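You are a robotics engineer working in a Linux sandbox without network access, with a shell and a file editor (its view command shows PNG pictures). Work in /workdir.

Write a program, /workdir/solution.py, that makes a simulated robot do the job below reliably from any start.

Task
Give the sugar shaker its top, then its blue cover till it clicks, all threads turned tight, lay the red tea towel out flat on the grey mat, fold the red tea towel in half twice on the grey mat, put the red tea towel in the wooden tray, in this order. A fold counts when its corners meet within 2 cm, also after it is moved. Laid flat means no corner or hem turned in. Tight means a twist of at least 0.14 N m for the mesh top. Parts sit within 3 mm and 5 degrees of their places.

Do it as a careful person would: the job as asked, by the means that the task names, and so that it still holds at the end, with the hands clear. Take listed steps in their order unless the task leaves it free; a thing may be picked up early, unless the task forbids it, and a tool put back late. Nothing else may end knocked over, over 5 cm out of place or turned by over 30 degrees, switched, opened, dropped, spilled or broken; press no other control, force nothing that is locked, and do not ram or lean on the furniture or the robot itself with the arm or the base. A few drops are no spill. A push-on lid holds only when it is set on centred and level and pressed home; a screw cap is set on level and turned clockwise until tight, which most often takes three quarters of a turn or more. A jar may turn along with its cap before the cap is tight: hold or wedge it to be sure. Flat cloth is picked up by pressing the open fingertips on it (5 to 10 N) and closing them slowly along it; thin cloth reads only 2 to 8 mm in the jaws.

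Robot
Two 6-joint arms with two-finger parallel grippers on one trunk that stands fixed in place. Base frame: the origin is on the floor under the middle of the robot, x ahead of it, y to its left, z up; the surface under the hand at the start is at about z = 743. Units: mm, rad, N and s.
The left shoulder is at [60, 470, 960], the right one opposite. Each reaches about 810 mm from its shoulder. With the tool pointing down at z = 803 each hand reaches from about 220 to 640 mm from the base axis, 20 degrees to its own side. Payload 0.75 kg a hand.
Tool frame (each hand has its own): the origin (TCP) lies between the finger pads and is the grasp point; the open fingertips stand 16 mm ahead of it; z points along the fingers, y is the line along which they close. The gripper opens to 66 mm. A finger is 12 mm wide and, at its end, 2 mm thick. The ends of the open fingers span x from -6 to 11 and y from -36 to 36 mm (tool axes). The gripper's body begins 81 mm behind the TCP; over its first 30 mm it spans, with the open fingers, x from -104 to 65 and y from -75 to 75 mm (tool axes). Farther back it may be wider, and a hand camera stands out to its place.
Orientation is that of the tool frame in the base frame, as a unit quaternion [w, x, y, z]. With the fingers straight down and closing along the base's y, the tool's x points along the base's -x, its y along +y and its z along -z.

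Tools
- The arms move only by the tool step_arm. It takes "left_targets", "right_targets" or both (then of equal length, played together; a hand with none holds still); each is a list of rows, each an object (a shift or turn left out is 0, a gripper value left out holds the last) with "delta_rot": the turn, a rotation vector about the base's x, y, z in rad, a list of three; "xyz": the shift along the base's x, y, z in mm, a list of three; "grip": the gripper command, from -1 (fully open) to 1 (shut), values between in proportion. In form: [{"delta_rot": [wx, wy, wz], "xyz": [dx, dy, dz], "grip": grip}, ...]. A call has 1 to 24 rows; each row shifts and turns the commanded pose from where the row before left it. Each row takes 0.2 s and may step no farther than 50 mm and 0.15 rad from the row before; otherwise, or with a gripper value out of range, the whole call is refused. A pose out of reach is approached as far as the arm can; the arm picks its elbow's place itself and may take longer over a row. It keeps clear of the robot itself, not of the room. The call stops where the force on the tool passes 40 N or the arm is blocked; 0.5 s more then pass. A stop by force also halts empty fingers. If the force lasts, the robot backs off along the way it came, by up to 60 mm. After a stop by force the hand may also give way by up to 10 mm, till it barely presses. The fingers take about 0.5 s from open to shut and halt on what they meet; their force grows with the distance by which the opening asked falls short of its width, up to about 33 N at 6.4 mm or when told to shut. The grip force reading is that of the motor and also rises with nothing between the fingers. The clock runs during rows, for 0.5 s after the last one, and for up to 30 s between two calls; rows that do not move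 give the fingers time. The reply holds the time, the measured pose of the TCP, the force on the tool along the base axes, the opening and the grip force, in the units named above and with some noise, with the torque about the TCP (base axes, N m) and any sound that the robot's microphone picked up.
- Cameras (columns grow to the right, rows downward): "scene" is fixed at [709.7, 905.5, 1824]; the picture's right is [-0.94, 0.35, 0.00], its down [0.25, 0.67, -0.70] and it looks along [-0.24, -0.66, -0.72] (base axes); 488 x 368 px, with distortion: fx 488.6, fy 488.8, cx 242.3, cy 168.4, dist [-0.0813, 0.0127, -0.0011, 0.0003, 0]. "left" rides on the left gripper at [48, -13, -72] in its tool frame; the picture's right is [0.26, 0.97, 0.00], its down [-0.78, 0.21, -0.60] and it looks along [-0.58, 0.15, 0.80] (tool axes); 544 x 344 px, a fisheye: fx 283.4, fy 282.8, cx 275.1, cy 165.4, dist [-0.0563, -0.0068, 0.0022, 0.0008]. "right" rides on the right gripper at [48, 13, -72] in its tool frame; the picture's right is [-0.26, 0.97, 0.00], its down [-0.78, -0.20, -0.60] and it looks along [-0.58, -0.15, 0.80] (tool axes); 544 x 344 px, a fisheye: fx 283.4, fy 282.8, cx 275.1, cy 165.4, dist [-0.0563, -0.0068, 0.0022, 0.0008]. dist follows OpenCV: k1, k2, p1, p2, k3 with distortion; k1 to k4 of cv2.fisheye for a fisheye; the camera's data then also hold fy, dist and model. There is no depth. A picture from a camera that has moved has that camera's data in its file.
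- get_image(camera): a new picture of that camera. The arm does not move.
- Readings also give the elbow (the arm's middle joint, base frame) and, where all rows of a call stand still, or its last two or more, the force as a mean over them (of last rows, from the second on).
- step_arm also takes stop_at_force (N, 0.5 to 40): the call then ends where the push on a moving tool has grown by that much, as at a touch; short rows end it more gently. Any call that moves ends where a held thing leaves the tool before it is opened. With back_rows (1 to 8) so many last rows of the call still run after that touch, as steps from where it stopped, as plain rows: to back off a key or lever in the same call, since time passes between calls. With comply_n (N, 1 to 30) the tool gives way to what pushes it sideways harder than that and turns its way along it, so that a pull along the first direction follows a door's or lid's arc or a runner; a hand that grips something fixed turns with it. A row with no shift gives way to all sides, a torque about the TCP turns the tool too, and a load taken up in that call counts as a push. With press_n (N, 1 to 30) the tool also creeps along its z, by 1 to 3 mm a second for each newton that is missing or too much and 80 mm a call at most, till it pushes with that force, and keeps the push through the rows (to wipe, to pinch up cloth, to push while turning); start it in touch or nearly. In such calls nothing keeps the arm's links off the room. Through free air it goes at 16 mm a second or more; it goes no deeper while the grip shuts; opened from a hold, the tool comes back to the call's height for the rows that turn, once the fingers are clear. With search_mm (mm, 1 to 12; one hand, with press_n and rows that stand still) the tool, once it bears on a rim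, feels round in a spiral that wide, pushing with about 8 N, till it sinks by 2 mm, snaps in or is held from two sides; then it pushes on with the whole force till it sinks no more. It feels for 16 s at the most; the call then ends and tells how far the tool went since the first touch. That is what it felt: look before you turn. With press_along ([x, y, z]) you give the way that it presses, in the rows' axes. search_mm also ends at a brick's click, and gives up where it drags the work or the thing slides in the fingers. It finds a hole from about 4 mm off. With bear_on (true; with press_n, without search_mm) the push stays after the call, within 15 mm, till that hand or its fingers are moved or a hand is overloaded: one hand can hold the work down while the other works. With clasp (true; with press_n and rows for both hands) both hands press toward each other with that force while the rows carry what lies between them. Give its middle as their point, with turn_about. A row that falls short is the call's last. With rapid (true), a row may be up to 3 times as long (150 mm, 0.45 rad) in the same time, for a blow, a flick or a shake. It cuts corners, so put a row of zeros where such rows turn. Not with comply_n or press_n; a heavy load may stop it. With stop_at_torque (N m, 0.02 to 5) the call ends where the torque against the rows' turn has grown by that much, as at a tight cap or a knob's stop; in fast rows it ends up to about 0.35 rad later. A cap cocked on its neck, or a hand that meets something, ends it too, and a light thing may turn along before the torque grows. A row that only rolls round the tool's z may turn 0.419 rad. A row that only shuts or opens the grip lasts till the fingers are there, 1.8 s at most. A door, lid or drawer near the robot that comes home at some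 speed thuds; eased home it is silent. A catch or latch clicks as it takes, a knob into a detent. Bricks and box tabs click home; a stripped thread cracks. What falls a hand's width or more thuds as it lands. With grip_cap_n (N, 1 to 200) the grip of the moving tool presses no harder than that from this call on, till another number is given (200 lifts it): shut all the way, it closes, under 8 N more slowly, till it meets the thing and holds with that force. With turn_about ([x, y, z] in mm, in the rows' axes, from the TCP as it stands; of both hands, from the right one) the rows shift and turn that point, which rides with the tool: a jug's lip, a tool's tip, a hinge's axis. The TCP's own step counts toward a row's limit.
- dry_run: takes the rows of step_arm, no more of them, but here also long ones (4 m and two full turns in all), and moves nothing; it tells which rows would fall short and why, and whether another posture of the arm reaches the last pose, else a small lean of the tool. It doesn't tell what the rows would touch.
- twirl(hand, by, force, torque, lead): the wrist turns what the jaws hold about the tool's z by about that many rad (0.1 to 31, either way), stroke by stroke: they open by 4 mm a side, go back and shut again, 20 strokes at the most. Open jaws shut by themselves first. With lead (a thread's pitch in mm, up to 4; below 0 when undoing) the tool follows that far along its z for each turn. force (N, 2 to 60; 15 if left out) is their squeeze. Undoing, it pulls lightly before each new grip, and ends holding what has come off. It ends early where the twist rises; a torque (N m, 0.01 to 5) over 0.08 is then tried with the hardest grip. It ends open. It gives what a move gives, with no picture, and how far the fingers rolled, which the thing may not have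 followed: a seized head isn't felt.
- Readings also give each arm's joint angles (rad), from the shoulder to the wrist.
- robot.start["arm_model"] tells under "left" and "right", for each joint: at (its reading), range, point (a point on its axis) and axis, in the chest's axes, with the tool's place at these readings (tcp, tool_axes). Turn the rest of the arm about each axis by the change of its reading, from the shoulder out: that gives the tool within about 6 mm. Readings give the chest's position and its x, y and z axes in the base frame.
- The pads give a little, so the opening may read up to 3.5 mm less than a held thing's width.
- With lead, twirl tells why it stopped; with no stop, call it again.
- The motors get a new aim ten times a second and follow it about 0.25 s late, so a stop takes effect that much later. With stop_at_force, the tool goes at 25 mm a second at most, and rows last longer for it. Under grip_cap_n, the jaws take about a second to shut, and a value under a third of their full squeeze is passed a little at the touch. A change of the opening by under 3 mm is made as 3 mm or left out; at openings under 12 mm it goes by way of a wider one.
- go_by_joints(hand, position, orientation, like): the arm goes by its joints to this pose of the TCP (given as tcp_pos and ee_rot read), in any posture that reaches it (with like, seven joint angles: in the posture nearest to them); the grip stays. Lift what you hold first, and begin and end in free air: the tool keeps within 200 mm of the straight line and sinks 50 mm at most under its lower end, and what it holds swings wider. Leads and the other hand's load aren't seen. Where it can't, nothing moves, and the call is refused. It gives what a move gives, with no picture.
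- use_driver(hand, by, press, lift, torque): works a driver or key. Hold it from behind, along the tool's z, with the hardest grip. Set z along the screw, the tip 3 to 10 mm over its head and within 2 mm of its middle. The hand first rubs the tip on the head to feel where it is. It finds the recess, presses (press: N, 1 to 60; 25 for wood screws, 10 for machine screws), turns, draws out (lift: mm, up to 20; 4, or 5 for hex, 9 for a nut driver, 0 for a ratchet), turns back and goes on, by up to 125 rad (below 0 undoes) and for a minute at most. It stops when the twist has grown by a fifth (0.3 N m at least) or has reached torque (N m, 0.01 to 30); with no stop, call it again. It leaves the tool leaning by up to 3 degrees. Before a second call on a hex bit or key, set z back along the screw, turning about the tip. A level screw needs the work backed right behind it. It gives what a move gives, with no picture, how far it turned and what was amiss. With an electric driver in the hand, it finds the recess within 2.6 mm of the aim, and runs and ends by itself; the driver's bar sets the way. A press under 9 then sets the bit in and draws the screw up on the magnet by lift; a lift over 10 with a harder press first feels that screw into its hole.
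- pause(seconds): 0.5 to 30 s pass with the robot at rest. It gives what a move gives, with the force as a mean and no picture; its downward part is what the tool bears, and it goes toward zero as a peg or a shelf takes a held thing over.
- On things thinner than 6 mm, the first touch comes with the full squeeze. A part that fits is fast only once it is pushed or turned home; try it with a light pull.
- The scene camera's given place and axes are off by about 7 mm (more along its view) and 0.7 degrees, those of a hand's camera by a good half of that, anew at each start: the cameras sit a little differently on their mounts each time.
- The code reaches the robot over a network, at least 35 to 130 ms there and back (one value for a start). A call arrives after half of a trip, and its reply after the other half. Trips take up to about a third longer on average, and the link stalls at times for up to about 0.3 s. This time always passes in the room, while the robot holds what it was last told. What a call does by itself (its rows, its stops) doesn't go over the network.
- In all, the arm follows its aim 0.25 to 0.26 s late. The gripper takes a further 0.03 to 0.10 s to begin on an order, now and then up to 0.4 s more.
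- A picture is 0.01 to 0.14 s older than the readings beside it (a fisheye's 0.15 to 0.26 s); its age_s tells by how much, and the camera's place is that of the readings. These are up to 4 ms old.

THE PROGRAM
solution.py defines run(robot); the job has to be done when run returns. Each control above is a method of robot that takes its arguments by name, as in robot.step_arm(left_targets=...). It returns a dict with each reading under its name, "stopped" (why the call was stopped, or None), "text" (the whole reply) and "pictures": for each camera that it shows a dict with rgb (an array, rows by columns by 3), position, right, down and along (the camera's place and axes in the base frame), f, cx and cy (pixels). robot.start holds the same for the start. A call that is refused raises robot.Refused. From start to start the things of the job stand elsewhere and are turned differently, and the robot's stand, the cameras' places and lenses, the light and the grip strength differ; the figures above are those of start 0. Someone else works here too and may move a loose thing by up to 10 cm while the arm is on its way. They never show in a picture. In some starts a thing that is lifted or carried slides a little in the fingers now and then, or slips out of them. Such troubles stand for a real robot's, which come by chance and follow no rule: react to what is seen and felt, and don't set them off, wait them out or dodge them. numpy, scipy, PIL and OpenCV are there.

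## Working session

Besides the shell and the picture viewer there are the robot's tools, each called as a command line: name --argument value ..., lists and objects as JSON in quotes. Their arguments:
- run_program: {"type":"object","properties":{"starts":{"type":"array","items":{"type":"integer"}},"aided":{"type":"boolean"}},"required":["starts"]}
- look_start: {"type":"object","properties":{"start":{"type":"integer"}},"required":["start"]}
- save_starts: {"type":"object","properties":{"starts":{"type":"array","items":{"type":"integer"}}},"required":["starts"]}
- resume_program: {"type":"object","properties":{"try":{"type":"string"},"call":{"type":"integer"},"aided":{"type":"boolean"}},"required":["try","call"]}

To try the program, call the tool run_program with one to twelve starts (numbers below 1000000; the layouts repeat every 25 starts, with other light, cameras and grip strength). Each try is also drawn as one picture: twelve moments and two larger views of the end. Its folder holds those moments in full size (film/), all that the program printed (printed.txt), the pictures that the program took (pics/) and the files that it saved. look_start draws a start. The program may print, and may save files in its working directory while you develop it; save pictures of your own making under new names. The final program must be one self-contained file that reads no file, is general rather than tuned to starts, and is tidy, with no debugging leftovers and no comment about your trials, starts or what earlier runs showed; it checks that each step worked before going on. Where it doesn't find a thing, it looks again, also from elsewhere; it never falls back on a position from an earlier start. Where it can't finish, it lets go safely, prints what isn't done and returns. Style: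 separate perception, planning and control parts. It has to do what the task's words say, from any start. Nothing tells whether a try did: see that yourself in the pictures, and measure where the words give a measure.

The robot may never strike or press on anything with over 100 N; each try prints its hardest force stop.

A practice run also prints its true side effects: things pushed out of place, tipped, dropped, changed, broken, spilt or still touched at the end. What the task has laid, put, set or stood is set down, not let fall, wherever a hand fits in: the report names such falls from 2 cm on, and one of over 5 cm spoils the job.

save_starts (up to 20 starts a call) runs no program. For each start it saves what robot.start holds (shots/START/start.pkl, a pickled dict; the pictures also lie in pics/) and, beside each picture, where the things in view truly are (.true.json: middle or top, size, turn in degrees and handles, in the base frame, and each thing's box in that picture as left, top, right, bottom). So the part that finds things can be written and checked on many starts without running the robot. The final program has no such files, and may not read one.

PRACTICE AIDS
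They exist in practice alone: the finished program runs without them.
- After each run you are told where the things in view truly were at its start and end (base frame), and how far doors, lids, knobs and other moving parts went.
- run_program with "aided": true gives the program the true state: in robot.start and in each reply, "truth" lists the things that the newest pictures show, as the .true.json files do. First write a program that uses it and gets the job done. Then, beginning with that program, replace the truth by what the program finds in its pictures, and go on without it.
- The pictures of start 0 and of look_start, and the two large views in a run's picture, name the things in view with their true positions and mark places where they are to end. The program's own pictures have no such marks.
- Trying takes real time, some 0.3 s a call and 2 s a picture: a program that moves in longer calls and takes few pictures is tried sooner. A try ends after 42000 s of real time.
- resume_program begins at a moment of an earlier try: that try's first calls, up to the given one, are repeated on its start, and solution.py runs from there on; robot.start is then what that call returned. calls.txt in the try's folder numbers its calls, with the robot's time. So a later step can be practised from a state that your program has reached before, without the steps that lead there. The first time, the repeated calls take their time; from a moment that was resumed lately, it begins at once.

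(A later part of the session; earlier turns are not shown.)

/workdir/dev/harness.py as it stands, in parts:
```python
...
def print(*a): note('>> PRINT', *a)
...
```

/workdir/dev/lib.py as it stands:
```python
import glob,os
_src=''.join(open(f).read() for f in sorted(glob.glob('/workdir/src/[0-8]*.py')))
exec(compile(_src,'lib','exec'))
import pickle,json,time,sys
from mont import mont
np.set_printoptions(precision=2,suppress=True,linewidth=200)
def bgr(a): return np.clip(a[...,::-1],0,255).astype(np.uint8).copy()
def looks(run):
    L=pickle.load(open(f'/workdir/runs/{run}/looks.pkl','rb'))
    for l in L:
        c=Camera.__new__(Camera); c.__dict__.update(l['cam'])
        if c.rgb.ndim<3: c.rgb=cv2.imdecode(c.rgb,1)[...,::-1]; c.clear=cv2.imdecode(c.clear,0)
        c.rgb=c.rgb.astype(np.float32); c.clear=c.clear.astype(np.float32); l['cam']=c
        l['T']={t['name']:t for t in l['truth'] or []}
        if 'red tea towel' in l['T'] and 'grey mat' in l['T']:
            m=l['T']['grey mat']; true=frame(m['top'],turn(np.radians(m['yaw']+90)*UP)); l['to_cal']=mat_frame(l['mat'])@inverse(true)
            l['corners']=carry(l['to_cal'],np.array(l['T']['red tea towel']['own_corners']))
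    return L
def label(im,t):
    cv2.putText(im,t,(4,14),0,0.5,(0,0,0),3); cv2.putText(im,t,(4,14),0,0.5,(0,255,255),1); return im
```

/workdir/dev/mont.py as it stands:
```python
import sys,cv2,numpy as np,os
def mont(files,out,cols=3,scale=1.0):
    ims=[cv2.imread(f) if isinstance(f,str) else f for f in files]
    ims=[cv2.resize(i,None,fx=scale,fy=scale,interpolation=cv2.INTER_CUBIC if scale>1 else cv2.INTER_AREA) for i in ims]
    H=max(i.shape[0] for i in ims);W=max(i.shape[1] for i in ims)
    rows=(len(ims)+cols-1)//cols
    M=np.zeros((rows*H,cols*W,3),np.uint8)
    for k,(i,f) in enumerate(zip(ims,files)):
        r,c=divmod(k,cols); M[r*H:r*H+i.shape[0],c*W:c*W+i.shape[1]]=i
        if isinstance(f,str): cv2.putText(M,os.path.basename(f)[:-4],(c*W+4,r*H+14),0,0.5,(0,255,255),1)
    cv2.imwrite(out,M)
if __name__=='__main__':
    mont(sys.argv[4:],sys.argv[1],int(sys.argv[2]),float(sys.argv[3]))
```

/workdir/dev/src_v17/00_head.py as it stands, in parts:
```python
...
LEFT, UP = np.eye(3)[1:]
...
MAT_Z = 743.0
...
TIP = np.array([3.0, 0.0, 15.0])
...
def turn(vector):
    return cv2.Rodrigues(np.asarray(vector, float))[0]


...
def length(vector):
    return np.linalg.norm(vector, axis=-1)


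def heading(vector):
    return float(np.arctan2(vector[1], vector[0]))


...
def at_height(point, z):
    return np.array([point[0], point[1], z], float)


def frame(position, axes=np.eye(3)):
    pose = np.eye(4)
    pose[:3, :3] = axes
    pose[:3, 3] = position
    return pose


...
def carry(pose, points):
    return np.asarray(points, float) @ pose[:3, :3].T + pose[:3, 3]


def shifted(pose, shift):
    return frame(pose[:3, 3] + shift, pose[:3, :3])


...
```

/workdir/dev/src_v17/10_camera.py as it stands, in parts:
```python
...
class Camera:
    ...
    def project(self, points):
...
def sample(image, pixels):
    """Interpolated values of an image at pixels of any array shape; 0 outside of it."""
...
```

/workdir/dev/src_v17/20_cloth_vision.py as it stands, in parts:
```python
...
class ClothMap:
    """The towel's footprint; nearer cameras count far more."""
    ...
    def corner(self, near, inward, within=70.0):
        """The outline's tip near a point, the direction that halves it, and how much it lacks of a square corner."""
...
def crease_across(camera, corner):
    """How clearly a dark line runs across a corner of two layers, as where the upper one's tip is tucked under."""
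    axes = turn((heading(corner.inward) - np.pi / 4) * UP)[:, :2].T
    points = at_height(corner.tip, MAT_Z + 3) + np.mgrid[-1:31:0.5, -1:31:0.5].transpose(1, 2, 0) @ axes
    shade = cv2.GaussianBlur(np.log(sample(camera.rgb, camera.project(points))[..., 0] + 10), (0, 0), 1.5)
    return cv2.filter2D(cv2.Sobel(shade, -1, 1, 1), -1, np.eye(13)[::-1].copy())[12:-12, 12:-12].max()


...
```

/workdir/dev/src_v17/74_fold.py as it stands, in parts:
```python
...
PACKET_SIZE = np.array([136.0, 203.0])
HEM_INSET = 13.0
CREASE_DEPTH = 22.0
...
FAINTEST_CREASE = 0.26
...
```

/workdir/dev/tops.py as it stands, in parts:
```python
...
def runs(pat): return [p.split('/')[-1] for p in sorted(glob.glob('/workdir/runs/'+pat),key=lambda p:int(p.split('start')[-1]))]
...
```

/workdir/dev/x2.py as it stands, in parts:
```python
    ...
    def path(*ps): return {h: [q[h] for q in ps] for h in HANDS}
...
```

```bash
cd /workdir; cat dev/v62.py; ls dev/*.py | tr '\n' ' '; cat dev/harness.py | head -90; ls runs/125_start363 | head -20
```

```text
from lib import *
ims=[]
for a in sys.argv[3:]:
    run,idx=a.split(':'); L=looks(run)
    for i in map(int,idx.split(',')):
        ims.append(label(bgr(L[i]['cam'].rgb),f"{run} {i} {L[i]['tag']}"))
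mont(ims,'/workdir/view/a.png',int(sys.argv[1]),float(sys.argv[2]))
dev/a1.py dev/a2.py dev/a3.py dev/a4.py dev/a5.py dev/a6.py dev/a7.py dev/a8.py dev/base.py dev/bstat.py dev/c1.py dev/c2.py dev/cam.py dev/clean_070.py dev/clothx.py dev/cz.py dev/d1.py dev/e1.py dev/e2.py dev/ears.py dev/ears2.py dev/ears3.py dev/ed.py dev/f1.py dev/f2.py dev/f3.py dev/f4.py dev/f5.py dev/facestat.py dev/flapstat.py dev/fm.py dev/foldstat.py dev/full.py dev/g1.py dev/g2.py dev/g3.py dev/g4.py dev/g5.py dev/g6.py dev/gstat.py dev/harness.py dev/hooks.py dev/hooks2.py dev/hooks2_B.py dev/insp.py dev/k1.py dev/k10.py dev/k11.py dev/k12.py dev/k13.py dev/k14.py dev/k15.py dev/k16.py dev/k17.py dev/k2.py dev/k3.py dev/k4.py dev/k5.py dev/k6.py dev/k7.py dev/k8.py dev/k9.py dev/kin.py dev/kinkstat.py dev/layouts.py dev/laystat.py dev/lib.py dev/lp2.py dev/lpstat.py dev/m1.py dev/m2.py dev/mkface.py dev/mkkink.py dev/mkpin.py dev/mkpk.py dev/mont.py dev/movestat.py dev/multi.py dev/n1.py dev/n10.py dev/n11.py dev/n12.py dev/n13.py dev/n14.py dev/n15.py dev/n16.py dev/n17.py dev/n18.py dev/n19.py dev/n2.py dev/n20.py dev/n21.py dev/n3.py dev/n4.py dev/n5.py dev/n6.py dev/n7.py dev/n8.py dev/n9.py dev/names.py dev/offrig.py dev/offstat.py dev/ov.py dev/p1.py dev/p2.py dev/p3.py dev/p4.py dev/p5.py dev/p6.py dev/p7.py dev/pinchstat.py dev/pingap.py dev/pk.py dev/pv.py dev/pv2.py dev/q1.py dev/q2.py dev/r1.py dev/r2.py dev/r3.py dev/replay.py dev/rp.py dev/s1.py dev/s2.py dev/s3.py dev/s4.py dev/s5.py dev/s6.py dev/sh.py dev/sh2.py dev/show.py dev/stripstat.py dev/t1.py dev/t2.py dev/t3.py dev/t4.py dev/t5.py dev/t6.py dev/tops.py dev/traystat.py dev/trx.py dev/tuckstat.py dev/u1.py dev/u2.py dev/u3.py dev/u4.py dev/u5.py dev/v40.py dev/v41.py dev/v42.py dev/v43.py dev/v44.py dev/v45.py dev/v46.py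 dev/v47.py dev/v48.py dev/v49.py dev/v50.py dev/v51.py dev/v52.py dev/v53.py dev/v54.py dev/v60.py dev/v61.py dev/v62.py dev/v63.py dev/v64.py dev/v70.py dev/v71.py dev/v80.py dev/v81.py dev/v82.py dev/v83.py dev/w.py dev/x1.py dev/x10.py dev/x2.py dev/x3.py dev/x4.py dev/x5.py dev/x6.py dev/x7.py dev/x8.py dev/x9.py dev/y.py dev/y1.py dev/z.py dev/z1.py dev/z2.py dev/z3.py dev/z4.py 
# ---------------------------------------------------------------- development harness
import pickle, time, traceback, os, sys
np.set_printoptions(precision=1, suppress=True, linewidth=200)
LOOKS = []
LOGF = open('log.txt', 'w')
STATE = {'truth': None, 'calls': 0, 't': 0.0}
def print(*a): note('>> PRINT', *a)
def note(*a):
    LOGF.write(' '.join(map(str, (f"[{STATE['calls']} {STATE['t']:.0f}s]", *a))) + '\n'); LOGF.flush()
def thing(name):
    return [t for t in STATE['truth'] if t['name'] == name][0]
def brief():
    out = []
    for t in STATE['truth'] or []:
        if t['name'] == 'red tea towel':
            out.append(f"towel own {np.array(t['own_corners']).astype(int).tolist()} top {t['top_z']} open {t['lies_open']}")
        elif t['name'] in ('shaker can', 'mesh top', 'blue cover'):
            out.append(f"{t['name'].split()[1]} {np.array(t['centre']).astype(int).tolist()} y{t['yaw']:.0f} t{t['tilt']}")
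    return ' | '.join(out)
class Spy:
    def __init__(self, robot):
        self._r = robot; self.start = robot.start; self.Refused = robot.Refused
        STATE['truth'] = robot.start.get('truth')
    def __getattr__(self, name):
        f = getattr(self._r, name)
        def call(**kw):
            t0 = time.time()
            r = f(**kw)
            STATE['calls'] += 1; STATE['t'] = r.get('time_s', STATE['t'])
            if r.get('truth'):
                old = {t['name']: t for t in STATE['truth'] or []}; old.update({t['name']: t for t in r['truth']}); STATE['truth'] = list(old.values())
            if name != 'get_image':
                extra = [l for l in r['text'].split('\n') if not l.startswith(('time_s', 'left_', 'right_', 'chest', 'left joints', 'right joints'))]
                opts = {k: v for k, v in kw.items() if not k.endswith('targets')}
                hands = [h for h in HANDS if h + '_targets' in kw or kw.get('hand') == h or name == 'pause']
                note('   .', name, opts or '', [len(kw[k]) for k in kw if k.endswith('targets')], f'{time.time()-t0:.1f}s', *[f"{h[0]} p{r[h+'_tcp_pos']} F{r[h+'_wrist_force']} M{r[h+'_moment']} w{r[h+'_grip_width']} g{r[h+'_grasp_force']}" for h in hands if h+'_tcp_pos' in r], *extra, r['stopped'] and 'STOP:' + r['stopped'] or '')
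            return r
        return call
def caller():
    f = sys._getframe(2)
    while f.f_code.co_name.startswith('<') or f.f_code.co_name in ('look_down', 'look_twice', 'g'): f = f.f_back
    return f.f_code.co_name
_look = Rig.look
def _logged_look(self, name, **kw):
    c = _look(self, name, **kw)
    d = copy.copy(c).__dict__.copy(); d['rgb'] = cv2.imencode('.jpg', c.rgb.astype(np.uint8)[..., ::-1], [1, 96, cv2.IMWRITE_JPEG_SAMPLING_FACTOR, cv2.IMWRITE_JPEG_SAMPLING_FACTOR_444])[1]; d['clear'] = cv2.imencode('.png', (c.clear > 0.5).astype(np.uint8))[1]
    LOOKS.append(dict(name=name, cam=d, truth=STATE['truth'], call=STATE['calls'], tag=STATE.get('tag') or caller(), mat=self.calibration.mat.copy(),
                      poses={h: a.pose for h, a in self.arms.items()}, opening={h: a.opening for h, a in self.arms.items()}))
    note('look', len(LOOKS) - 1, name, LOOKS[-1]['tag'], brief())
    return c
Rig.look = _logged_look
def snap(rig, tag, *names):
    STATE['tag'] = tag
    out = [rig.look(n) for n in names]
    STATE['tag'] = ''
    return out
def save_cal(rig):
    c = rig.calibration
    pickle.dump(dict(start={k: v for k, v in rig.robot.start.items() if k != 'pictures'} | {'pictures': {k: dict(v) for k, v in rig.robot.start['pictures'].items()}},
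                     offsets=c.offsets, mounts=c.mounts, mat=c.mat), open('cal.pkl', 'wb'))
    note('cal', c.mat, c.offsets['left'] * 1000, c.offsets['right'] * 1000, c.mounts['left'][:3], c.mounts['right'][:3])
def resumed(robot, folder):
    d = pickle.load(open(f'/workdir/runs/{folder}/cal.pkl', 'rb'))
    robot.start = d['start']; rig = Rig(robot); c = rig.calibration
    c.offsets, c.mounts, c.mat = d['offsets'], d['mounts'], d['mat']
    r = rig.pause()
    for a in rig.arms.values():
        a.force = np.array(r[a.hand + '_wrist_force'])
        _, axes, points = a.chain.links(a.joints)
        a.lead = np.clip(-np.array([0.008, 0.0125, 0.009, 0, 0.02, 0]) * np.r_[np.cross(axes[:3], points[4] - points[:3]) @ a.force / 1000, axes[3:] @ a.moment], -0.025, 0.025)
    save_cal(rig)
    return rig
def run(robot):
    try:
        experiment(Spy(robot))
    except BaseException as e:
        note(traceback.format_exc()); sys.stdout.write('EXC ' + repr(e)[:200] + '\n')
    finally:
        pickle.dump(LOOKS, open('looks.pkl', 'wb'))
def variant():
    import re
    return int(re.search(r'start(\d+)', os.getcwd()).group(1))
RIG = []
def to_cal(points):
    m = thing('grey mat'); true = frame(m['top'], turn(np.radians(m['yaw'] + 90) * UP))
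    return carry(mat_frame(RIG[-1].calibration.mat) @ inverse(true), points)
_init = Rig.__init__
def _kept(self, robot): _init(self, robot); RIG.append(self)
Rig.__init__ = _kept
cal.pkl
calls.txt
film
film.png
log.txt
looks.pkl
pics
printed.txt
solution.py
```

```bash
cd /workdir/dev; cat lib.py; cat mkpin.py; cat pingap.py | head -40; cat foldstat.py
```

```text
import glob,os
_src=''.join(open(f).read() for f in sorted(glob.glob('/workdir/src/[0-8]*.py')))
exec(compile(_src,'lib','exec'))
import pickle,json,time,sys
from mont import mont
np.set_printoptions(precision=2,suppress=True,linewidth=200)
def bgr(a): return np.clip(a[...,::-1],0,255).astype(np.uint8).copy()
def looks(run):
    L=pickle.load(open(f'/workdir/runs/{run}/looks.pkl','rb'))
    for l in L:
        c=Camera.__new__(Camera); c.__dict__.update(l['cam'])
        if c.rgb.ndim<3: c.rgb=cv2.imdecode(c.rgb,1)[...,::-1]; c.clear=cv2.imdecode(c.clear,0)
        c.rgb=c.rgb.astype(np.float32); c.clear=c.clear.astype(np.float32); l['cam']=c
        l['T']={t['name']:t for t in l['truth'] or []}
        if 'red tea towel' in l['T'] and 'grey mat' in l['T']:
            m=l['T']['grey mat']; true=frame(m['top'],turn(np.radians(m['yaw']+90)*UP)); l['to_cal']=mat_frame(l['mat'])@inverse(true)
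            l['corners']=carry(l['to_cal'],np.array(l['T']['red tea towel']['own_corners']))
    return L
def label(im,t):
    cv2.putText(im,t,(4,14),0,0.5,(0,0,0),3); cv2.putText(im,t,(4,14),0,0.5,(0,255,255),1); return im
from lib import *
from tops import runs
out=[]
for run in sum([runs(p) for p in sys.argv[1:]],[]):
    if not os.path.exists(f'/workdir/runs/{run}/looks.pkl'): continue
    L=looks(run)
    for i,l in enumerate(L):
        if l['tag']=='pin_end' and any(k['tag']=='take_upper_flap' for k in L[:i]):
            sv=[k for k in L[:i] if k['tag']=='survey'][-4:]
            c=l.get('corners')
            if c is None: continue
            c0=sv[-1]['corners']; m0=c0.mean(0); o=[int(np.argmax((c0-m0)[:,:2]@d)) for d in ([-1,-1],[1,-1],[1,1],[-1,1])]
            cl=ClothMap([l['cam']]); 
            try: k=cl.corner(c[o[2]],np.array([-1,-1.,0]))
            except Failure: continue
            axes=turn((heading(k.inward)-np.pi/4)*UP)[:,:2].T
            pts=at_height(k.tip,746)+np.mgrid[-8:52:0.5,-8:52:0.5].transpose(1,2,0)@axes
            out.append(dict(run=run,i=i,im=sample(l['cam'].rgb,l['cam'].project(pts)),true=(c[o[3]]-c[o[2]])[:2].round()))
pickle.dump(out,open('pins.pkl','wb'))
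mont([label(cv2.resize(bgr(p['im']),None,fx=1.25,fy=1.25),f"{p['run'][-3:]} {p['true'].astype(int)}") for p in out],'/workdir/view/a.png',10,1.0)
from lib import *
from tops import runs
for run in sum([runs(p) for p in sys.argv[1:]],[]):
    if not os.path.exists(f'/workdir/runs/{run}/looks.pkl'): continue
    L=looks(run)
    for i,l in enumerate(L):
        if l['tag']=='pin_end' and any(k['tag']=='take_upper_flap' for k in L[:i]):
            sv=[k for k in L[:i] if k['tag']=='survey'][-4:]
            flat=ClothMap([k['cam'] for k in sv]); fc=flat.corners()
            ph=plaid_phase(flat,fc[1,'left'],745)[0]
            c=l.get('corners')
            if c is None: continue
            c0=sv[-1]['corners']; m0=c0.mean(0); o=[int(np.argmax((c0-m0)[:,:2]@d)) for d in ([-1,-1],[1,-1],[1,1],[-1,1])]
            cl=ClothMap([l['cam']]); 
            try: k=cl.corner(c[o[2]],np.array([-1,-1.,0]))
            except Failure: print(run,'no'); continue
            free=stacked_tips(cl,k,748,ph)
            print(run,i,round(crease_across(l['cam'],k),2),'true',(c[o[3]]-c[o[2]])[:2].round(),'meas',(k.tip-free[0]).round(),'gap',length(free[:,None]-free).max().round(), 'top err',(free[0]-c[o[2]][:2]).round())
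import re,glob,sys,numpy as np
rows=[]
for r in sys.argv[1:]:
  for f in sorted(glob.glob(f'/workdir/runs/{r}_*/log.txt')):
    cur=None;last=None
    for l in open(f):
        if '>>' not in l: continue
        m=re.search(r'TRUE (\[\[.*?\]\])',l); c=np.array(eval(m.group(1))) if m else None
        if 'SURVEY miss' in l: last=c
        if 'FLAT' in l:
            m0=last.mean(0); order=[int(np.argmax((last-m0)[:,:2]@d)) for d in ([-1,-1],[1,-1],[1,1],[-1,1])]
            cur=[order,f.split('/')[3][:3]+'_'+f.split('start')[1].split('/')[0]]; rows.append(cur)
        elif cur is not None:
            o=cur[0]
            if 'STRIP' in l: cur.append('R'+str((c[o[0]]-c[o[1]])[:2].tolist()).replace(' ','')+' L'+str((c[o[3]]-c[o[2]])[:2].tolist()).replace(' ',''))
            elif 'SURVEY  ' in l: cur.append('| '+' '.join(str((c[k]-c[o[3]])[:2].tolist()).replace(' ','') for k in o[:3])+' s'+l.split('spread ')[1].strip())
            elif 'GAP' in l: cur.append('g'+re.search(r'GAP (\d+)',l).group(1))
            elif 'Setback' in l: cur.append('X '+l.split('Setback: ')[1].strip()[-14:]); cur=None
            elif 'DONE' in l: cur.append('DONE')
for r in sorted(rows,key=lambda r:(r[0],r[1])): print(''.join(map(str,r[0])),*r[1:])
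```

```bash
cd /workdir/dev; cat > pinstat.py <<'E'
from lib import *
from tops import runs
out=[]
for run in sum([runs(p) for p in sys.argv[1:]],[]):
    if not os.path.exists(f'/workdir/runs/{run}/looks.pkl'): continue
    L=looks(run)
    for i,l in enumerate(L):
        if l['tag']=='pin_end' and L[i-1]['tag']=='strip':
            sv=[k for k in L[:i] if k['tag']=='survey'][-4:]
            c=l.get('corners')
            c0=sv[-1]['corners']; m0=c0.mean(0); o=[int(np.argmax((c0-m0)[:,:2]@d)) for d in ([-1,-1],[1,-1],[1,1],[-1,1])]
            start,goal=(at_height(carry(L[i-1]['poses'][h],TIP),MAT_Z) for h in ('right','left'))
            pivot = frame((start + goal) / 2, turn((heading(goal - start) - np.pi / 2) * UP))
            pivot = shifted(pivot, -CREASE_DEPTH * pivot[:3, 0]); radius = length(goal - start) / 2
            across,along=pivot[:3,:2].T
            expected = carry(pivot, [PACKET_SIZE[0] + 10, radius + HEM_INSET, 0.0])
            try: k=ClothMap([l['cam']]).corner(expected,-across-along)
            except Failure: print(run,i,'no'); continue
            miss=(k.tip-expected[:2])@pivot[:2,:2]; cr=crease_across(l['cam'],k)
            ok=-4.5<miss[0]<6 and abs(miss[1])<20 and cr<=FAINTEST_CREASE
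            nxt=[k for k in L[i+1:i+6] if k['tag']=='survey']
            s=length(nxt[0]['corners'][:,None]-nxt[0]['corners']).max() if nxt else -1
            print(run,i,''.join(map(str,o)),'ok ' if ok else 'REJ',miss.round(1),round(cr,2),'L',(c[o[3]]-c[o[2]]).round(),'R',(c[o[0]]-c[o[1]]).round(),'s',round(s))
            axes=turn((heading(k.inward)-np.pi/4)*UP)[:,:2].T
            pts=at_height(k.tip,746)+np.mgrid[-8:52:0.5,-8:52:0.5].transpose(1,2,0)@axes
            if not ok: out.append(label(cv2.resize(bgr(sample(l['cam'].rgb,l['cam'].project(pts))),None,fx=1.6,fy=1.6),f"{run[-3:]} {i} {cr:.2f}"))
mont(out,'/workdir/view/a.png',6,1.0)
E
python3 pinstat.py 125; ls ../runs | sed 's/_start.*//' | uniq -c | tail -50 | tr '\n' ' '
```

```text
      1 081       1 082       1 083      12 084      12 085      12 086       1 087       1 088       1 089       1 090       1 091       1 092       1 093       1 094       1 095       1 096       1 097       1 098       1 099      12 100       1 101       1 102       1 103       1 104       1 105       1 106       1 107      12 108       1 109       1 110       1 111       1 112       1 113      12 114       1 115       1 116       1 117       1 118       1 119       1 120       1 121       1 122       6 123       6 124      12 125       1 126       1 127       1 128       1 129       1 130 Traceback (most recent call last):
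  File "/workdir/dev/pinstat.py", line 27, in <module>
    mont(out,'/workdir/view/a.png',6,1.0)
    ~~~~^^^^^^^^^^^^^^^^^^^^^^^^^^^^^^^^^
  File "/workdir/dev/mont.py", line 5, in mont
    H=max(i.shape[0] for i in ims);W=max(i.shape[1] for i in ims)
ValueError: max() iterable argument is empty
```

```bash
cd /workdir/dev; grep -n "def runs" -A6 tops.py; python3 pinstat.py '125_*'
```

```text
20:def runs(pat): return [p.split('/')[-1] for p in sorted(glob.glob('/workdir/runs/'+pat),key=lambda p:int(p.split('start')[-1]))]
21-if __name__=='__main__':
22-  ims=[]
23-  for a in sys.argv[3:]:
24-    pat,sel,tag=(a.split(':')+['',''])[:3]
25-    for run in runs(pat):
26-        G=groups(looks(run),tag or 'survey')
125_start350 71 1032 ok  [ 0.3 -0.5] 0.1 L [-1. -0. -1.] R [-4. -2. -1.] s 14
125_start351 92 1032 ok  [1.  4.1] 0.08 L [-3. -3. -1.] R [-3. -1. -1.] s 16
125_start351 123 3210 ok  [3.4 5.7] 0.11 L [-2. -0. -1.] R [-4.  1. -2.] s 18
125_start351 164 1032 ok  [-0.2  4.7] 0.1 L [-1.  1. -1.] R [-2.  1. -1.] s 21
125_start351 223 3210 ok  [2.8 5.1] 0.15 L [-1.  1. -2.] R [-6.  2. -2.] s 51
125_start351 260 1032 ok  [-0.5  4.3] 0.14 L [ 2. -3. -1.] R [-5. -5.  0.] s 21
125_start351 291 3210 ok  [3.4 0.7] 0.1 L [-3. -4. -3.] R [-2. -4. -1.] s 9
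125_start352 101 0123 ok  [-0.1  1. ] 0.09 L [-2.  0. -1.] R [-5.  1. -4.] s 11
125_start352 150 1032 ok  [ 1.5 -0.4] 0.08 L [-2.  2. -1.] R [-3.  1. -2.] s 15
125_start352 197 3210 ok  [ 2.  -1.1] 0.08 L [-2.  2. -1.] R [-6. -1. -2.] s 25
125_start352 240 1032 ok  [ 0.7 -1.3] 0.08 L [-3. -1. -1.] R [-7. -1.  0.] s 15
125_start353 74 0123 REJ [-4.8  3.3] 0.12 L [-2.  2. -1.] R [-6.  0. -4.] s 33
125_start353 112 0123 ok  [1.8 1.7] 0.11 L [-5.  0. -5.] R [  1.  -0. -12.] s 11
125_start353 157 1032 ok  [ 2.9 -0.5] 0.09 L [-2. -3. -2.] R [-6. -2.  0.] s 13
125_start354 86 0123 ok  [-1.2  2. ] 0.09 L [-1.  2. -1.] R [-2.  3. -2.] s 8
125_start355 69 0123 ok  [-0.4  4.4] 0.11 L [-2.  3. -1.] R [-2. -2. -1.] s 30
125_start355 129 0123 ok  [-0.   4.2] 0.12 L [-2. -4. -2.] R [-5. -7.  0.] s 35
125_start355 170 0123 ok  [-0.9  8. ] 0.1 L [ 1. -3. -2.] R [ -2. -17.   1.] s 10
125_start356 73 1032 ok  [1.4 1.3] 0.1 L [-1. -3. -1.] R [-5. -2. -1.] s 8
125_start357 63 1032 ok  [-0.   4.8] 0.09 L [-3.  1. -1.] R [-5.  2. -3.] s 15
125_start357 121 3210 ok  [2.  4.9] 0.12 L [-1. -4. -1.] R [-5. -3. -3.] s 31
125_start357 155 1032 ok  [-3.6  4.2] 0.08 L [-2.  2. -1.] R [-5.  1. -2.] s 10
125_start357 228 1032 ok  [0.3 1.5] 0.09 L [ 2. -2. -1.] R [-6. -0. -1.] s 16
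125_start357 264 3210 ok  [-0.7  1.3] 0.23 L [ 5.  0. -2.] R [-6. -1. -2.] s 18
125_start357 299 1032 ok  [-1.2  2.3] 0.08 L [ 2. -2. -1.] R [-5. -2. -1.] s 7
125_start358 67 1032 ok  [-2.1  0.8] 0.1 L [-5.  3.  0.] R [-2.  3. -1.] s 8
125_start359 104 2301 REJ [-0.2  6.7] 0.27 L [-1.  1. -1.] R [-1. -1. -5.] s -1
125_start359 143 3210 ok  [ 1.8 -1.2] 0.14 L [-3. -2. -4.] R [-5. -2. -1.] s 9
125_start363 77 1032 ok  [2.9 2.9] 0.1 L [ 0.  2. -2.] R [-3.  1. -1.] s 19
125_start363 122 3210 REJ [6.8 0.2] 0.19 L [-2. -2. -3.] R [-2.  0. -2.] s -1
125_start363 156 3210 REJ [6.2 4. ] 0.11 L [-3. -2. -3.] R [-4.  3. -2.] s -1
125_start363 191 3210 ok  [5.  2.2] 0.13 L [-1.  1. -1.] R [-4. -2. -1.] s 15
125_start363 275 2301 REJ [-12.4   4.7] 0.09 L [  4. -24. -14.] R [ -1. -10.  -4.] s -1
```

```bash
cd /workdir/dev; python3 foldstat.py 125 124 123 114
```

```text
0123 114_276 | [2,-5] [-5,281] [-5,280] s287.0 g3 g8 | [41,-250] [116,-192] [3,1] s255.1 g5 | [-129,-167] [-50,-208] [4,2] s216.9 X not lie square
0123 114_277 | [28,27] [-5,-256] [0,-283] s312.1 g39 g13 | [-3,-10] [24,2] [1,1] s30.0 g23 X rs do not meet
0123 114_277 | [-3,1] [-2,-280] [-1,-283] s285.0 g2 g6
0123 114_278 | [-2,2] [3,-280] [6,-285] s288.1 g8 g13 | [-27,125] [-86,23] [-19,0] s127.9 X not lie square
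0123 114_283 | [-2,1] [4,-284] [16,-287] s289.6 g2 g2 | [3,2] [-5,0] [-9,-6] s14.6 g10 | [8,1] [-17,1] [-20,1] s28.1 g41 X rs do not meet
0123 114_283 | [1,-3] [15,-284] [16,-286] s287.4 g5 g8 | [95,138] [89,141] [15,-49] s204.9 X not lie square
0123 114_284 | [2,-3] [3,-287] [2,-288] s289.0 g4 g2 | [53,95] [42,88] [-39,-31] s156.6 g43 X rs do not meet
0123 114_285 | [-3,2] [-2,-279] [1,-283] s286.0 g6 g15 | [6,8] [5,21] [-6,6] s21.8 X not lie square
0123 114_286 | [3,0] [0,-285] [1,-286] s287.1 g3 g5 | [9,0] [-4,-1] [-2,-4] s14.8 g2 | [3,-6] [-6,-1] [-6,2] s13.0 g7 DONE X again
0123 125_352 R[-5,2] L[-3,-1] | [0,2] [-6,-7] [2,-1] s10.8 g14 X t is turned in
0123 125_353 R[-5,0] L[-2,2] | [3,-5] [3,-33] [2,-1] s33.3 g18 X rs do not meet
0123 125_353 R[1,0] L[-4,0] | [-2,-4] [-7,-5] [3,0] s11.2 g7 X t is turned in
0123 125_354 R[-2,3] L[0,2] | [4,-4] [2,-4] [0,0] s7.5 g10 | [4,-5] [1,-4] [1,-3] s8.8 g5 DONE
0123 125_355 R[-2,-2] L[-2,3] | [3,0] [-7,-28] [1,-3] s30.0 g5 X t is turned in
0123 125_355 R[-5,-7] L[-1,-3] | [1,-1] [-2,-31] [1,3] s35.1 g18 X rs do not meet
0123 125_355 R[-2,-17] L[2,-3] | [2,8] [4,3] [0,3] s10.2 g2 | [-5,-2] [-3,0] [-2,-2] s9.6 g6 DONE
1032 114_275 | [-4,-5] [10,-290] [17,-284] s291.2 g16 g5 | [86,146] [84,144] [9,-47] s208.9 g4 | [138,3] [-33,-60] [-57,-182] s270.6 X not lie square
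1032 114_279 | [-10,-9] [-2,-289] [29,-267] s290.0 g18 g3 | [-48,136] [-48,142] [-146,-92] s254.8 g8 | [84,127] [89,129] [-76,88] s170.3 X not lie square
1032 114_279 | [-2,4] [4,-280] [11,-282] s287.4 g2 g13
1032 114_280 | [0,-9] [4,-288] [2,-287] s289.0 g8 g8 | [94,154] [89,151] [2,-6] s184.9 X not lie square
1032 114_281 | [-8,-6] [-2,-287] [4,-287] s288.0 g11 g6 | [90,170] [90,175] [0,16] s198.2 g8 | [154,-70] [164,-74] [11,0] s179.4 X not lie square
1032 114_282 | [-3,-2] [2,-289] [2,-285] s290.0 g6 g2 | [26,81] [25,72] [-50,-91] s188.5 g12 | [68,-37] [63,-37] [-91,33] s174.1 g10 DONE
1032 114_286 | [-5,-7] [13,-290] [9,-286] s291.5 g11 g10 | [108,164] [111,152] [24,23] s197.0 X not lie square
1032 125_350 R[-4,-2] L[-1,0] | [0,4] [-8,10] [1,1] s14.1 g13 | [-2,-5] [-8,-10] [-1,0] s13.2 g12 DONE
1032 125_351 R[-3,-1] L[-2,-3] | [2,-1] [-10,9] [3,3] s15.7 g17 X rs do not meet
1032 125_351 R[-2,1] L[-1,2] | [5,-11] [-4,7] [2,-1] s20.7 g23 X rs do not meet
1032 125_351 R[-5,-5] L[2,-3] | [0,-4] [-13,12] [-1,4] s20.6 g27 X rs do not meet
1032 125_352 R[-3,2] L[-2,2] | [2,-6] [-4,7] [3,-1] s14.9 g26 X rs do not meet
1032 125_352 R[-7,0] L[-3,-1] | [1,-4] [-3,10] [4,2] s14.6 g14 | [4,-3] [-7,-5] [-1,2] s11.2 g11 DONE
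1032 125_353 R[-6,-2] L[-2,-3] | [-1,7] [-6,11] [2,3] s12.9 g10 | [-3,-7] [-5,-9] [-2,1] s10.7 g6 DONE
1032 125_356 R[-5,-2] L[-1,-3] | [4,5] [0,5] [1,3] s7.5 g6 | [5,-5] [4,-6] [0,0] s9.3 g5 DONE
1032 125_357 R[-4,2] L[-2,1] | [4,-14] [0,0] [2,-1] s15.1 g17 X rs do not meet
1032 125_357 R[-5,1] L[-2,2] | [5,-8] [1,-1] [1,-1] s9.9 g15 | [15,-8] [11,-10] [1,0] s17.5 g14 X rs do not meet
1032 125_357 R[-6,0] L[2,-2] | [4,-11] [0,0] [-2,3] s15.5 g18 X rs do not meet
1032 125_357 R[-5,-2] L[2,-2] | [4,1] [1,6] [-1,4] s6.8 g10
1032 125_358 R[-2,3] L[-5,3] | [6,-2] [0,2] [4,-3] s7.5 g11 | [0,2] [-1,-2] [3,2] s6.4 g2 DONE
1032 125_363 R[-3,1] L[1,2] | [-8,-2] [-16,9] [-2,-2] s18.6 g18 X rs do not meet
2301 114_278 | [-2,6] [1,-281] [9,-287] s294.2 g4 g12 | [3,2] [18,16] [-1,1] s24.8 g40 X rs do not meet
2301 114_284 | [-1,5] [10,-279] [26,-285] s292.0 g2 g21 | [5,-15] [13,12] [-7,-1] s28.2 g25 X rs do not meet
2301 125_359 R[-1,-1] L[-1,1] X ome out square
2301 125_363 R[-1,-10] L[4,-27] X ome out square
3210 114_276 | [3,-8] [-2,279] [-2,284] s293.1 g5 g10
3210 114_281 | [-1,1] [-1,-283] [5,-286] s288.0 g8 g10 X s not in sight
3210 114_285 | [-2,0] [6,-285] [14,-284] s286.1 g6 g4 | [17,9] [23,30] [-1,6] s38.4 g41 X rs do not meet
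3210 125_351 R[-4,2] L[-2,1] | [4,-17] [2,0] [2,0] s17.9 g20 X rs do not meet
3210 125_351 R[-6,1] L[0,2] | [0,-6] [-20,-45] [0,0] s51.3 g22 X rs do not meet
3210 125_351 R[-2,-4] L[-2,-4] | [1,0] [-6,4] [3,4] s9.2 g7 | [4,-9] [0,-14] [-2,2] s16.2 g13 X rs do not meet
3210 125_352 R[-6,0] L[-2,2] | [2,-23] [1,2] [2,-1] s25.3 g25 X rs do not meet
3210 125_357 R[-5,-3] L[-2,-4] | [3,10] [-11,-18] [2,4] s31.3 g6 X t is turned in
3210 125_357 R[-6,-1] L[4,0] | [-4,-3] [-11,13] [-2,2] s17.6 g20 X rs do not meet
3210 125_359 R[-5,-2] L[-3,-2] | [8,1] [5,-2] [2,4] s9.5 g8 | [1,1] [0,1] [-2,1] s6.2 g5 DONE
3210 125_363 R[-2,0] L[-2,-1] X ome out square
3210 125_363 R[-4,3] L[-3,-1] X ome out square
3210 125_363 R[-4,-2] L[-2,2] | [-3,15] [-5,13] [1,1] s15.4 g4 | [-15,0] [-15,-2] [-1,0] s16.6 g16 X rs do not meet
```

```bash
cd /workdir/dev; cat insp.py; ls -la *.pkl
```

```text
from pk import *
rows=[]
for p in stored():
    if p['true'] is None: continue
    z0=745.0 if p['tray'] else 743.0
    whole=ClothMap(p['cams'][:2]); tips=np.array([c.tip for c in p['tips']]); stack=p['tips'][-1]
    try:
        cloth=ClothMap(p['cams'][2:],z0+7); free=stacked_tips(cloth,cloth.corner(stack.tip,stack.inward),z0+9,p['phase']); gap=length(free[:,None]-free).max()
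        lump=lump_height(p['cams'],tips,z0)
    except Exception as e: print('x',e); continue
    d=np.sort([length(a-b) for a,b in itertools.combinations(tips,2)])
    rows.append((p['run'],p['i'],p['tray'],p['true'],gap,lump,whole.share,d,p['top']))
pickle.dump(rows,open('insp.pkl','wb'))
-rw-r--r-- 1 agent agent   7116449 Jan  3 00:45 calib.pkl
-rw-r--r-- 1 agent agent 395516061 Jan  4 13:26 faces.pkl
-rw-r--r-- 1 agent agent  26950399 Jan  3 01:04 fviews.pkl
-rw-r--r-- 1 agent agent     23362 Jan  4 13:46 insp.pkl
-rw-r--r-- 1 agent agent 281634225 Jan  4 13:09 kinks.pkl
-rw-r--r-- 1 agent agent 357377792 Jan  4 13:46 packets.pkl
-rw-r--r-- 1 agent agent  12450277 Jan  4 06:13 pins.pkl
-rw-r--r-- 1 agent agent     94484 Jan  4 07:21 tuck.pkl
```

```bash
cd /workdir/dev; cat mkpk.py; python3 - <<'E'
import pickle,numpy as np
R=pickle.load(open('insp.pkl','rb'))
print(len(R), sorted(set(r[0][:3] for r in R)))
print(R[0])
E
```

```text
from pk import *
out=[]
def slim(c):
    d=copy.copy(c).__dict__.copy(); d['rgb']=c.rgb.astype(np.uint8); d['clear']=c.clear.astype(np.uint8); return d
f='/workdir/dev/packets.pkl'
if os.path.exists(f): out=pickle.load(open(f,'rb'))
have={p['run'] for p in out}
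for pat in sys.argv[1:]:
  for run in runs(pat):
    if run in have: continue
    try:
      for p in packets([run]):
        try: cl=ClothMap(p['far']); cs=list(cl.corners().values())
        except Failure: continue
        d=np.array([-1,1.]) if p['tray'] else np.array([1,1.])
        cs.sort(key=lambda c:c.tip@d)
        fl=p['flat']; fc=fl.corners()
        out.append(dict(run=run,i=p['i'],cams=[slim(c) for c in p['far']+[p['close']]],tray=p['tray'],phase=p['phase'],corners=p['corners'],tips=[tuple(c) for c in cs],top=p['T'].get('red tea towel',{}).get('top_z')))
    except Exception as e: print(run,e)
pickle.dump(out,open(f,'wb')); print(len(out))
130 ['065', '066', '069', '076', '084', '085']
('065_start103', 77, False, np.float64(33.85262175962149), np.float64(5.408326913195984), np.float64(1.7680865547903597), np.float64(0.28417029616724737), array([142.58843747, 152.29176357, 200.41497574, 213.54427234,
       247.48465862, 260.31063175]), 761.0)
```

```bash
cd /workdir/dev; time python3 mkpk.py '086_*' '125_*'; time python3 insp.py; python3 - <<'E'
import pickle,numpy as np
R=pickle.load(open('insp.pkl','rb'))
for tray in (False,True):
    print('tray',tray)
    rows=[r for r in R if r[2]==tray and r[6]<=0.31 and np.abs(r[7]-np.repeat([136,203,244],2)).max()<35]
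    print(' '.join(f"{r[4]:.0f}/{r[5]:.1f}:{r[3]:.0f}{'!' if r[3]>20 else ''}" for r in sorted(rows,key=lambda r:r[4]) if r[4]<26))
E
```

```text
228
x a corner of the towel is not where it was expected
tray False
2/2.0:10 2/0.8:6 2/2.2:14 3/0.9:12 3/1.0:11 3/2.5:13 3/2.0:10 4/5.6:28! 4/1.4:12 4/4.0:9 4/3.1:11 4/3.9:9 4/5.9:30! 4/7.4:30! 4/6.1:30! 4/5.8:31! 5/0.4:12 5/6.6:14 5/2.6:8 5/0.8:15 5/1.1:9 5/1.8:34! 5/1.9:27! 5/1.7:23! 5/3.0:7 5/2.0:9 5/0.5:7 5/2.8:14 6/7.3:41! 6/6.4:15 6/3.4:7 6/3.7:6 6/1.9:6 6/2.3:8 6/1.5:8 7/2.2:9 7/6.3:11 7/6.7:22! 8/1.7:14 8/6.4:15 8/3.1:10 8/3.1:9 8/1.5:12 9/0.8:8 10/1.9:11 10/0.7:13 10/0.9:8 10/0.6:11 10/1.0:13 10/0.4:7 10/3.1:10 10/4.3:8 10/12.0:67! 10/0.6:8 10/2.2:10 11/0.9:11 11/0.9:16 11/0.8:8 11/3.8:11 11/0.8:18 11/1.6:10 12/0.2:13 12/0.8:25! 12/1.3:16 12/1.1:10 12/0.4:7 12/1.0:10 12/5.5:12 12/2.1:10 13/2.4:13 13/0.5:13 13/5.8:17 13/3.1:14 14/1.9:15 14/1.1:11 14/0.9:12 14/1.3:12 14/1.5:13 14/0.4:15 14/0.1:10 15/6.1:11 15/1.9:16 15/0.3:13 15/0.6:17 15/1.4:19 15/8.5:14 15/6.7:11 16/0.3:13 16/7.9:33! 16/0.9:14 16/1.2:24! 17/4.2:16 17/5.1:25! 17/0.7:13 17/1.2:15 17/3.9:27! 17/0.4:16 18/0.6:16 18/0.8:14 18/0.7:14 18/7.4:35! 18/0.9:19 18/1.6:18 18/6.0:37! 19/6.6:33! 19/0.8:24! 19/10.6:55! 19/0.4:16 19/0.2:15 20/0.9:19 20/0.6:18 20/0.5:18 20/0.7:19 20/3.2:18 21/1.5:17 21/5.2:18 22/1.2:16 22/0.9:23! 22/3.5:32! 22/1.0:21! 22/7.9:51! 23/1.4:28! 24/0.5:21! 24/2.2:25! 26/1.1:15
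tray True
2/1.3:6 2/0.9:6 2/2.2:8 2/1.3:6 3/0.8:11 3/1.9:7 4/2.0:10 4/0.6:6 4/0.5:10 4/0.7:9 4/0.8:8 5/0.8:9 5/3.1:9 6/1.3:10 6/1.6:12 6/2.6:6 6/3.6:10 6/2.0:10 6/1.1:11 6/1.3:11 6/2.8:10 6/1.3:10 7/1.0:12 7/4.5:11 7/1.4:6 7/0.5:10 7/1.5:10 8/2.3:9 8/1.3:9 8/1.2:8 9/2.3:22! 9/0.8:11 9/1.2:13 10/2.9:11 10/3.0:9 10/1.2:17 10/0.6:13 10/2.7:12 10/1.3:10 11/0.8:12 11/1.8:12 11/1.9:10 11/2.3:9 11/1.8:11 12/1.6:14 12/1.1:10 12/1.4:13 12/0.3:15 12/1.2:16 13/3.3:14 13/1.8:15 14/1.4:15 14/1.1:17 14/1.2:29! 14/0.4:17 15/2.1:20! 17/1.2:15 17/1.5:16 17/2.4:18 18/1.2:19 18/0.9:21! 18/2.1:18 18/6.8:22! 19/0.5:21! 19/0.7:22! 20/1.2:21! 22/1.4:24! 23/1.1:28! 25/2.2:36!
real	0m33.038s
user	0m30.240s
sys	0m2.485s

real	0m50.428s
user	0m48.809s
sys	0m2.851s
```

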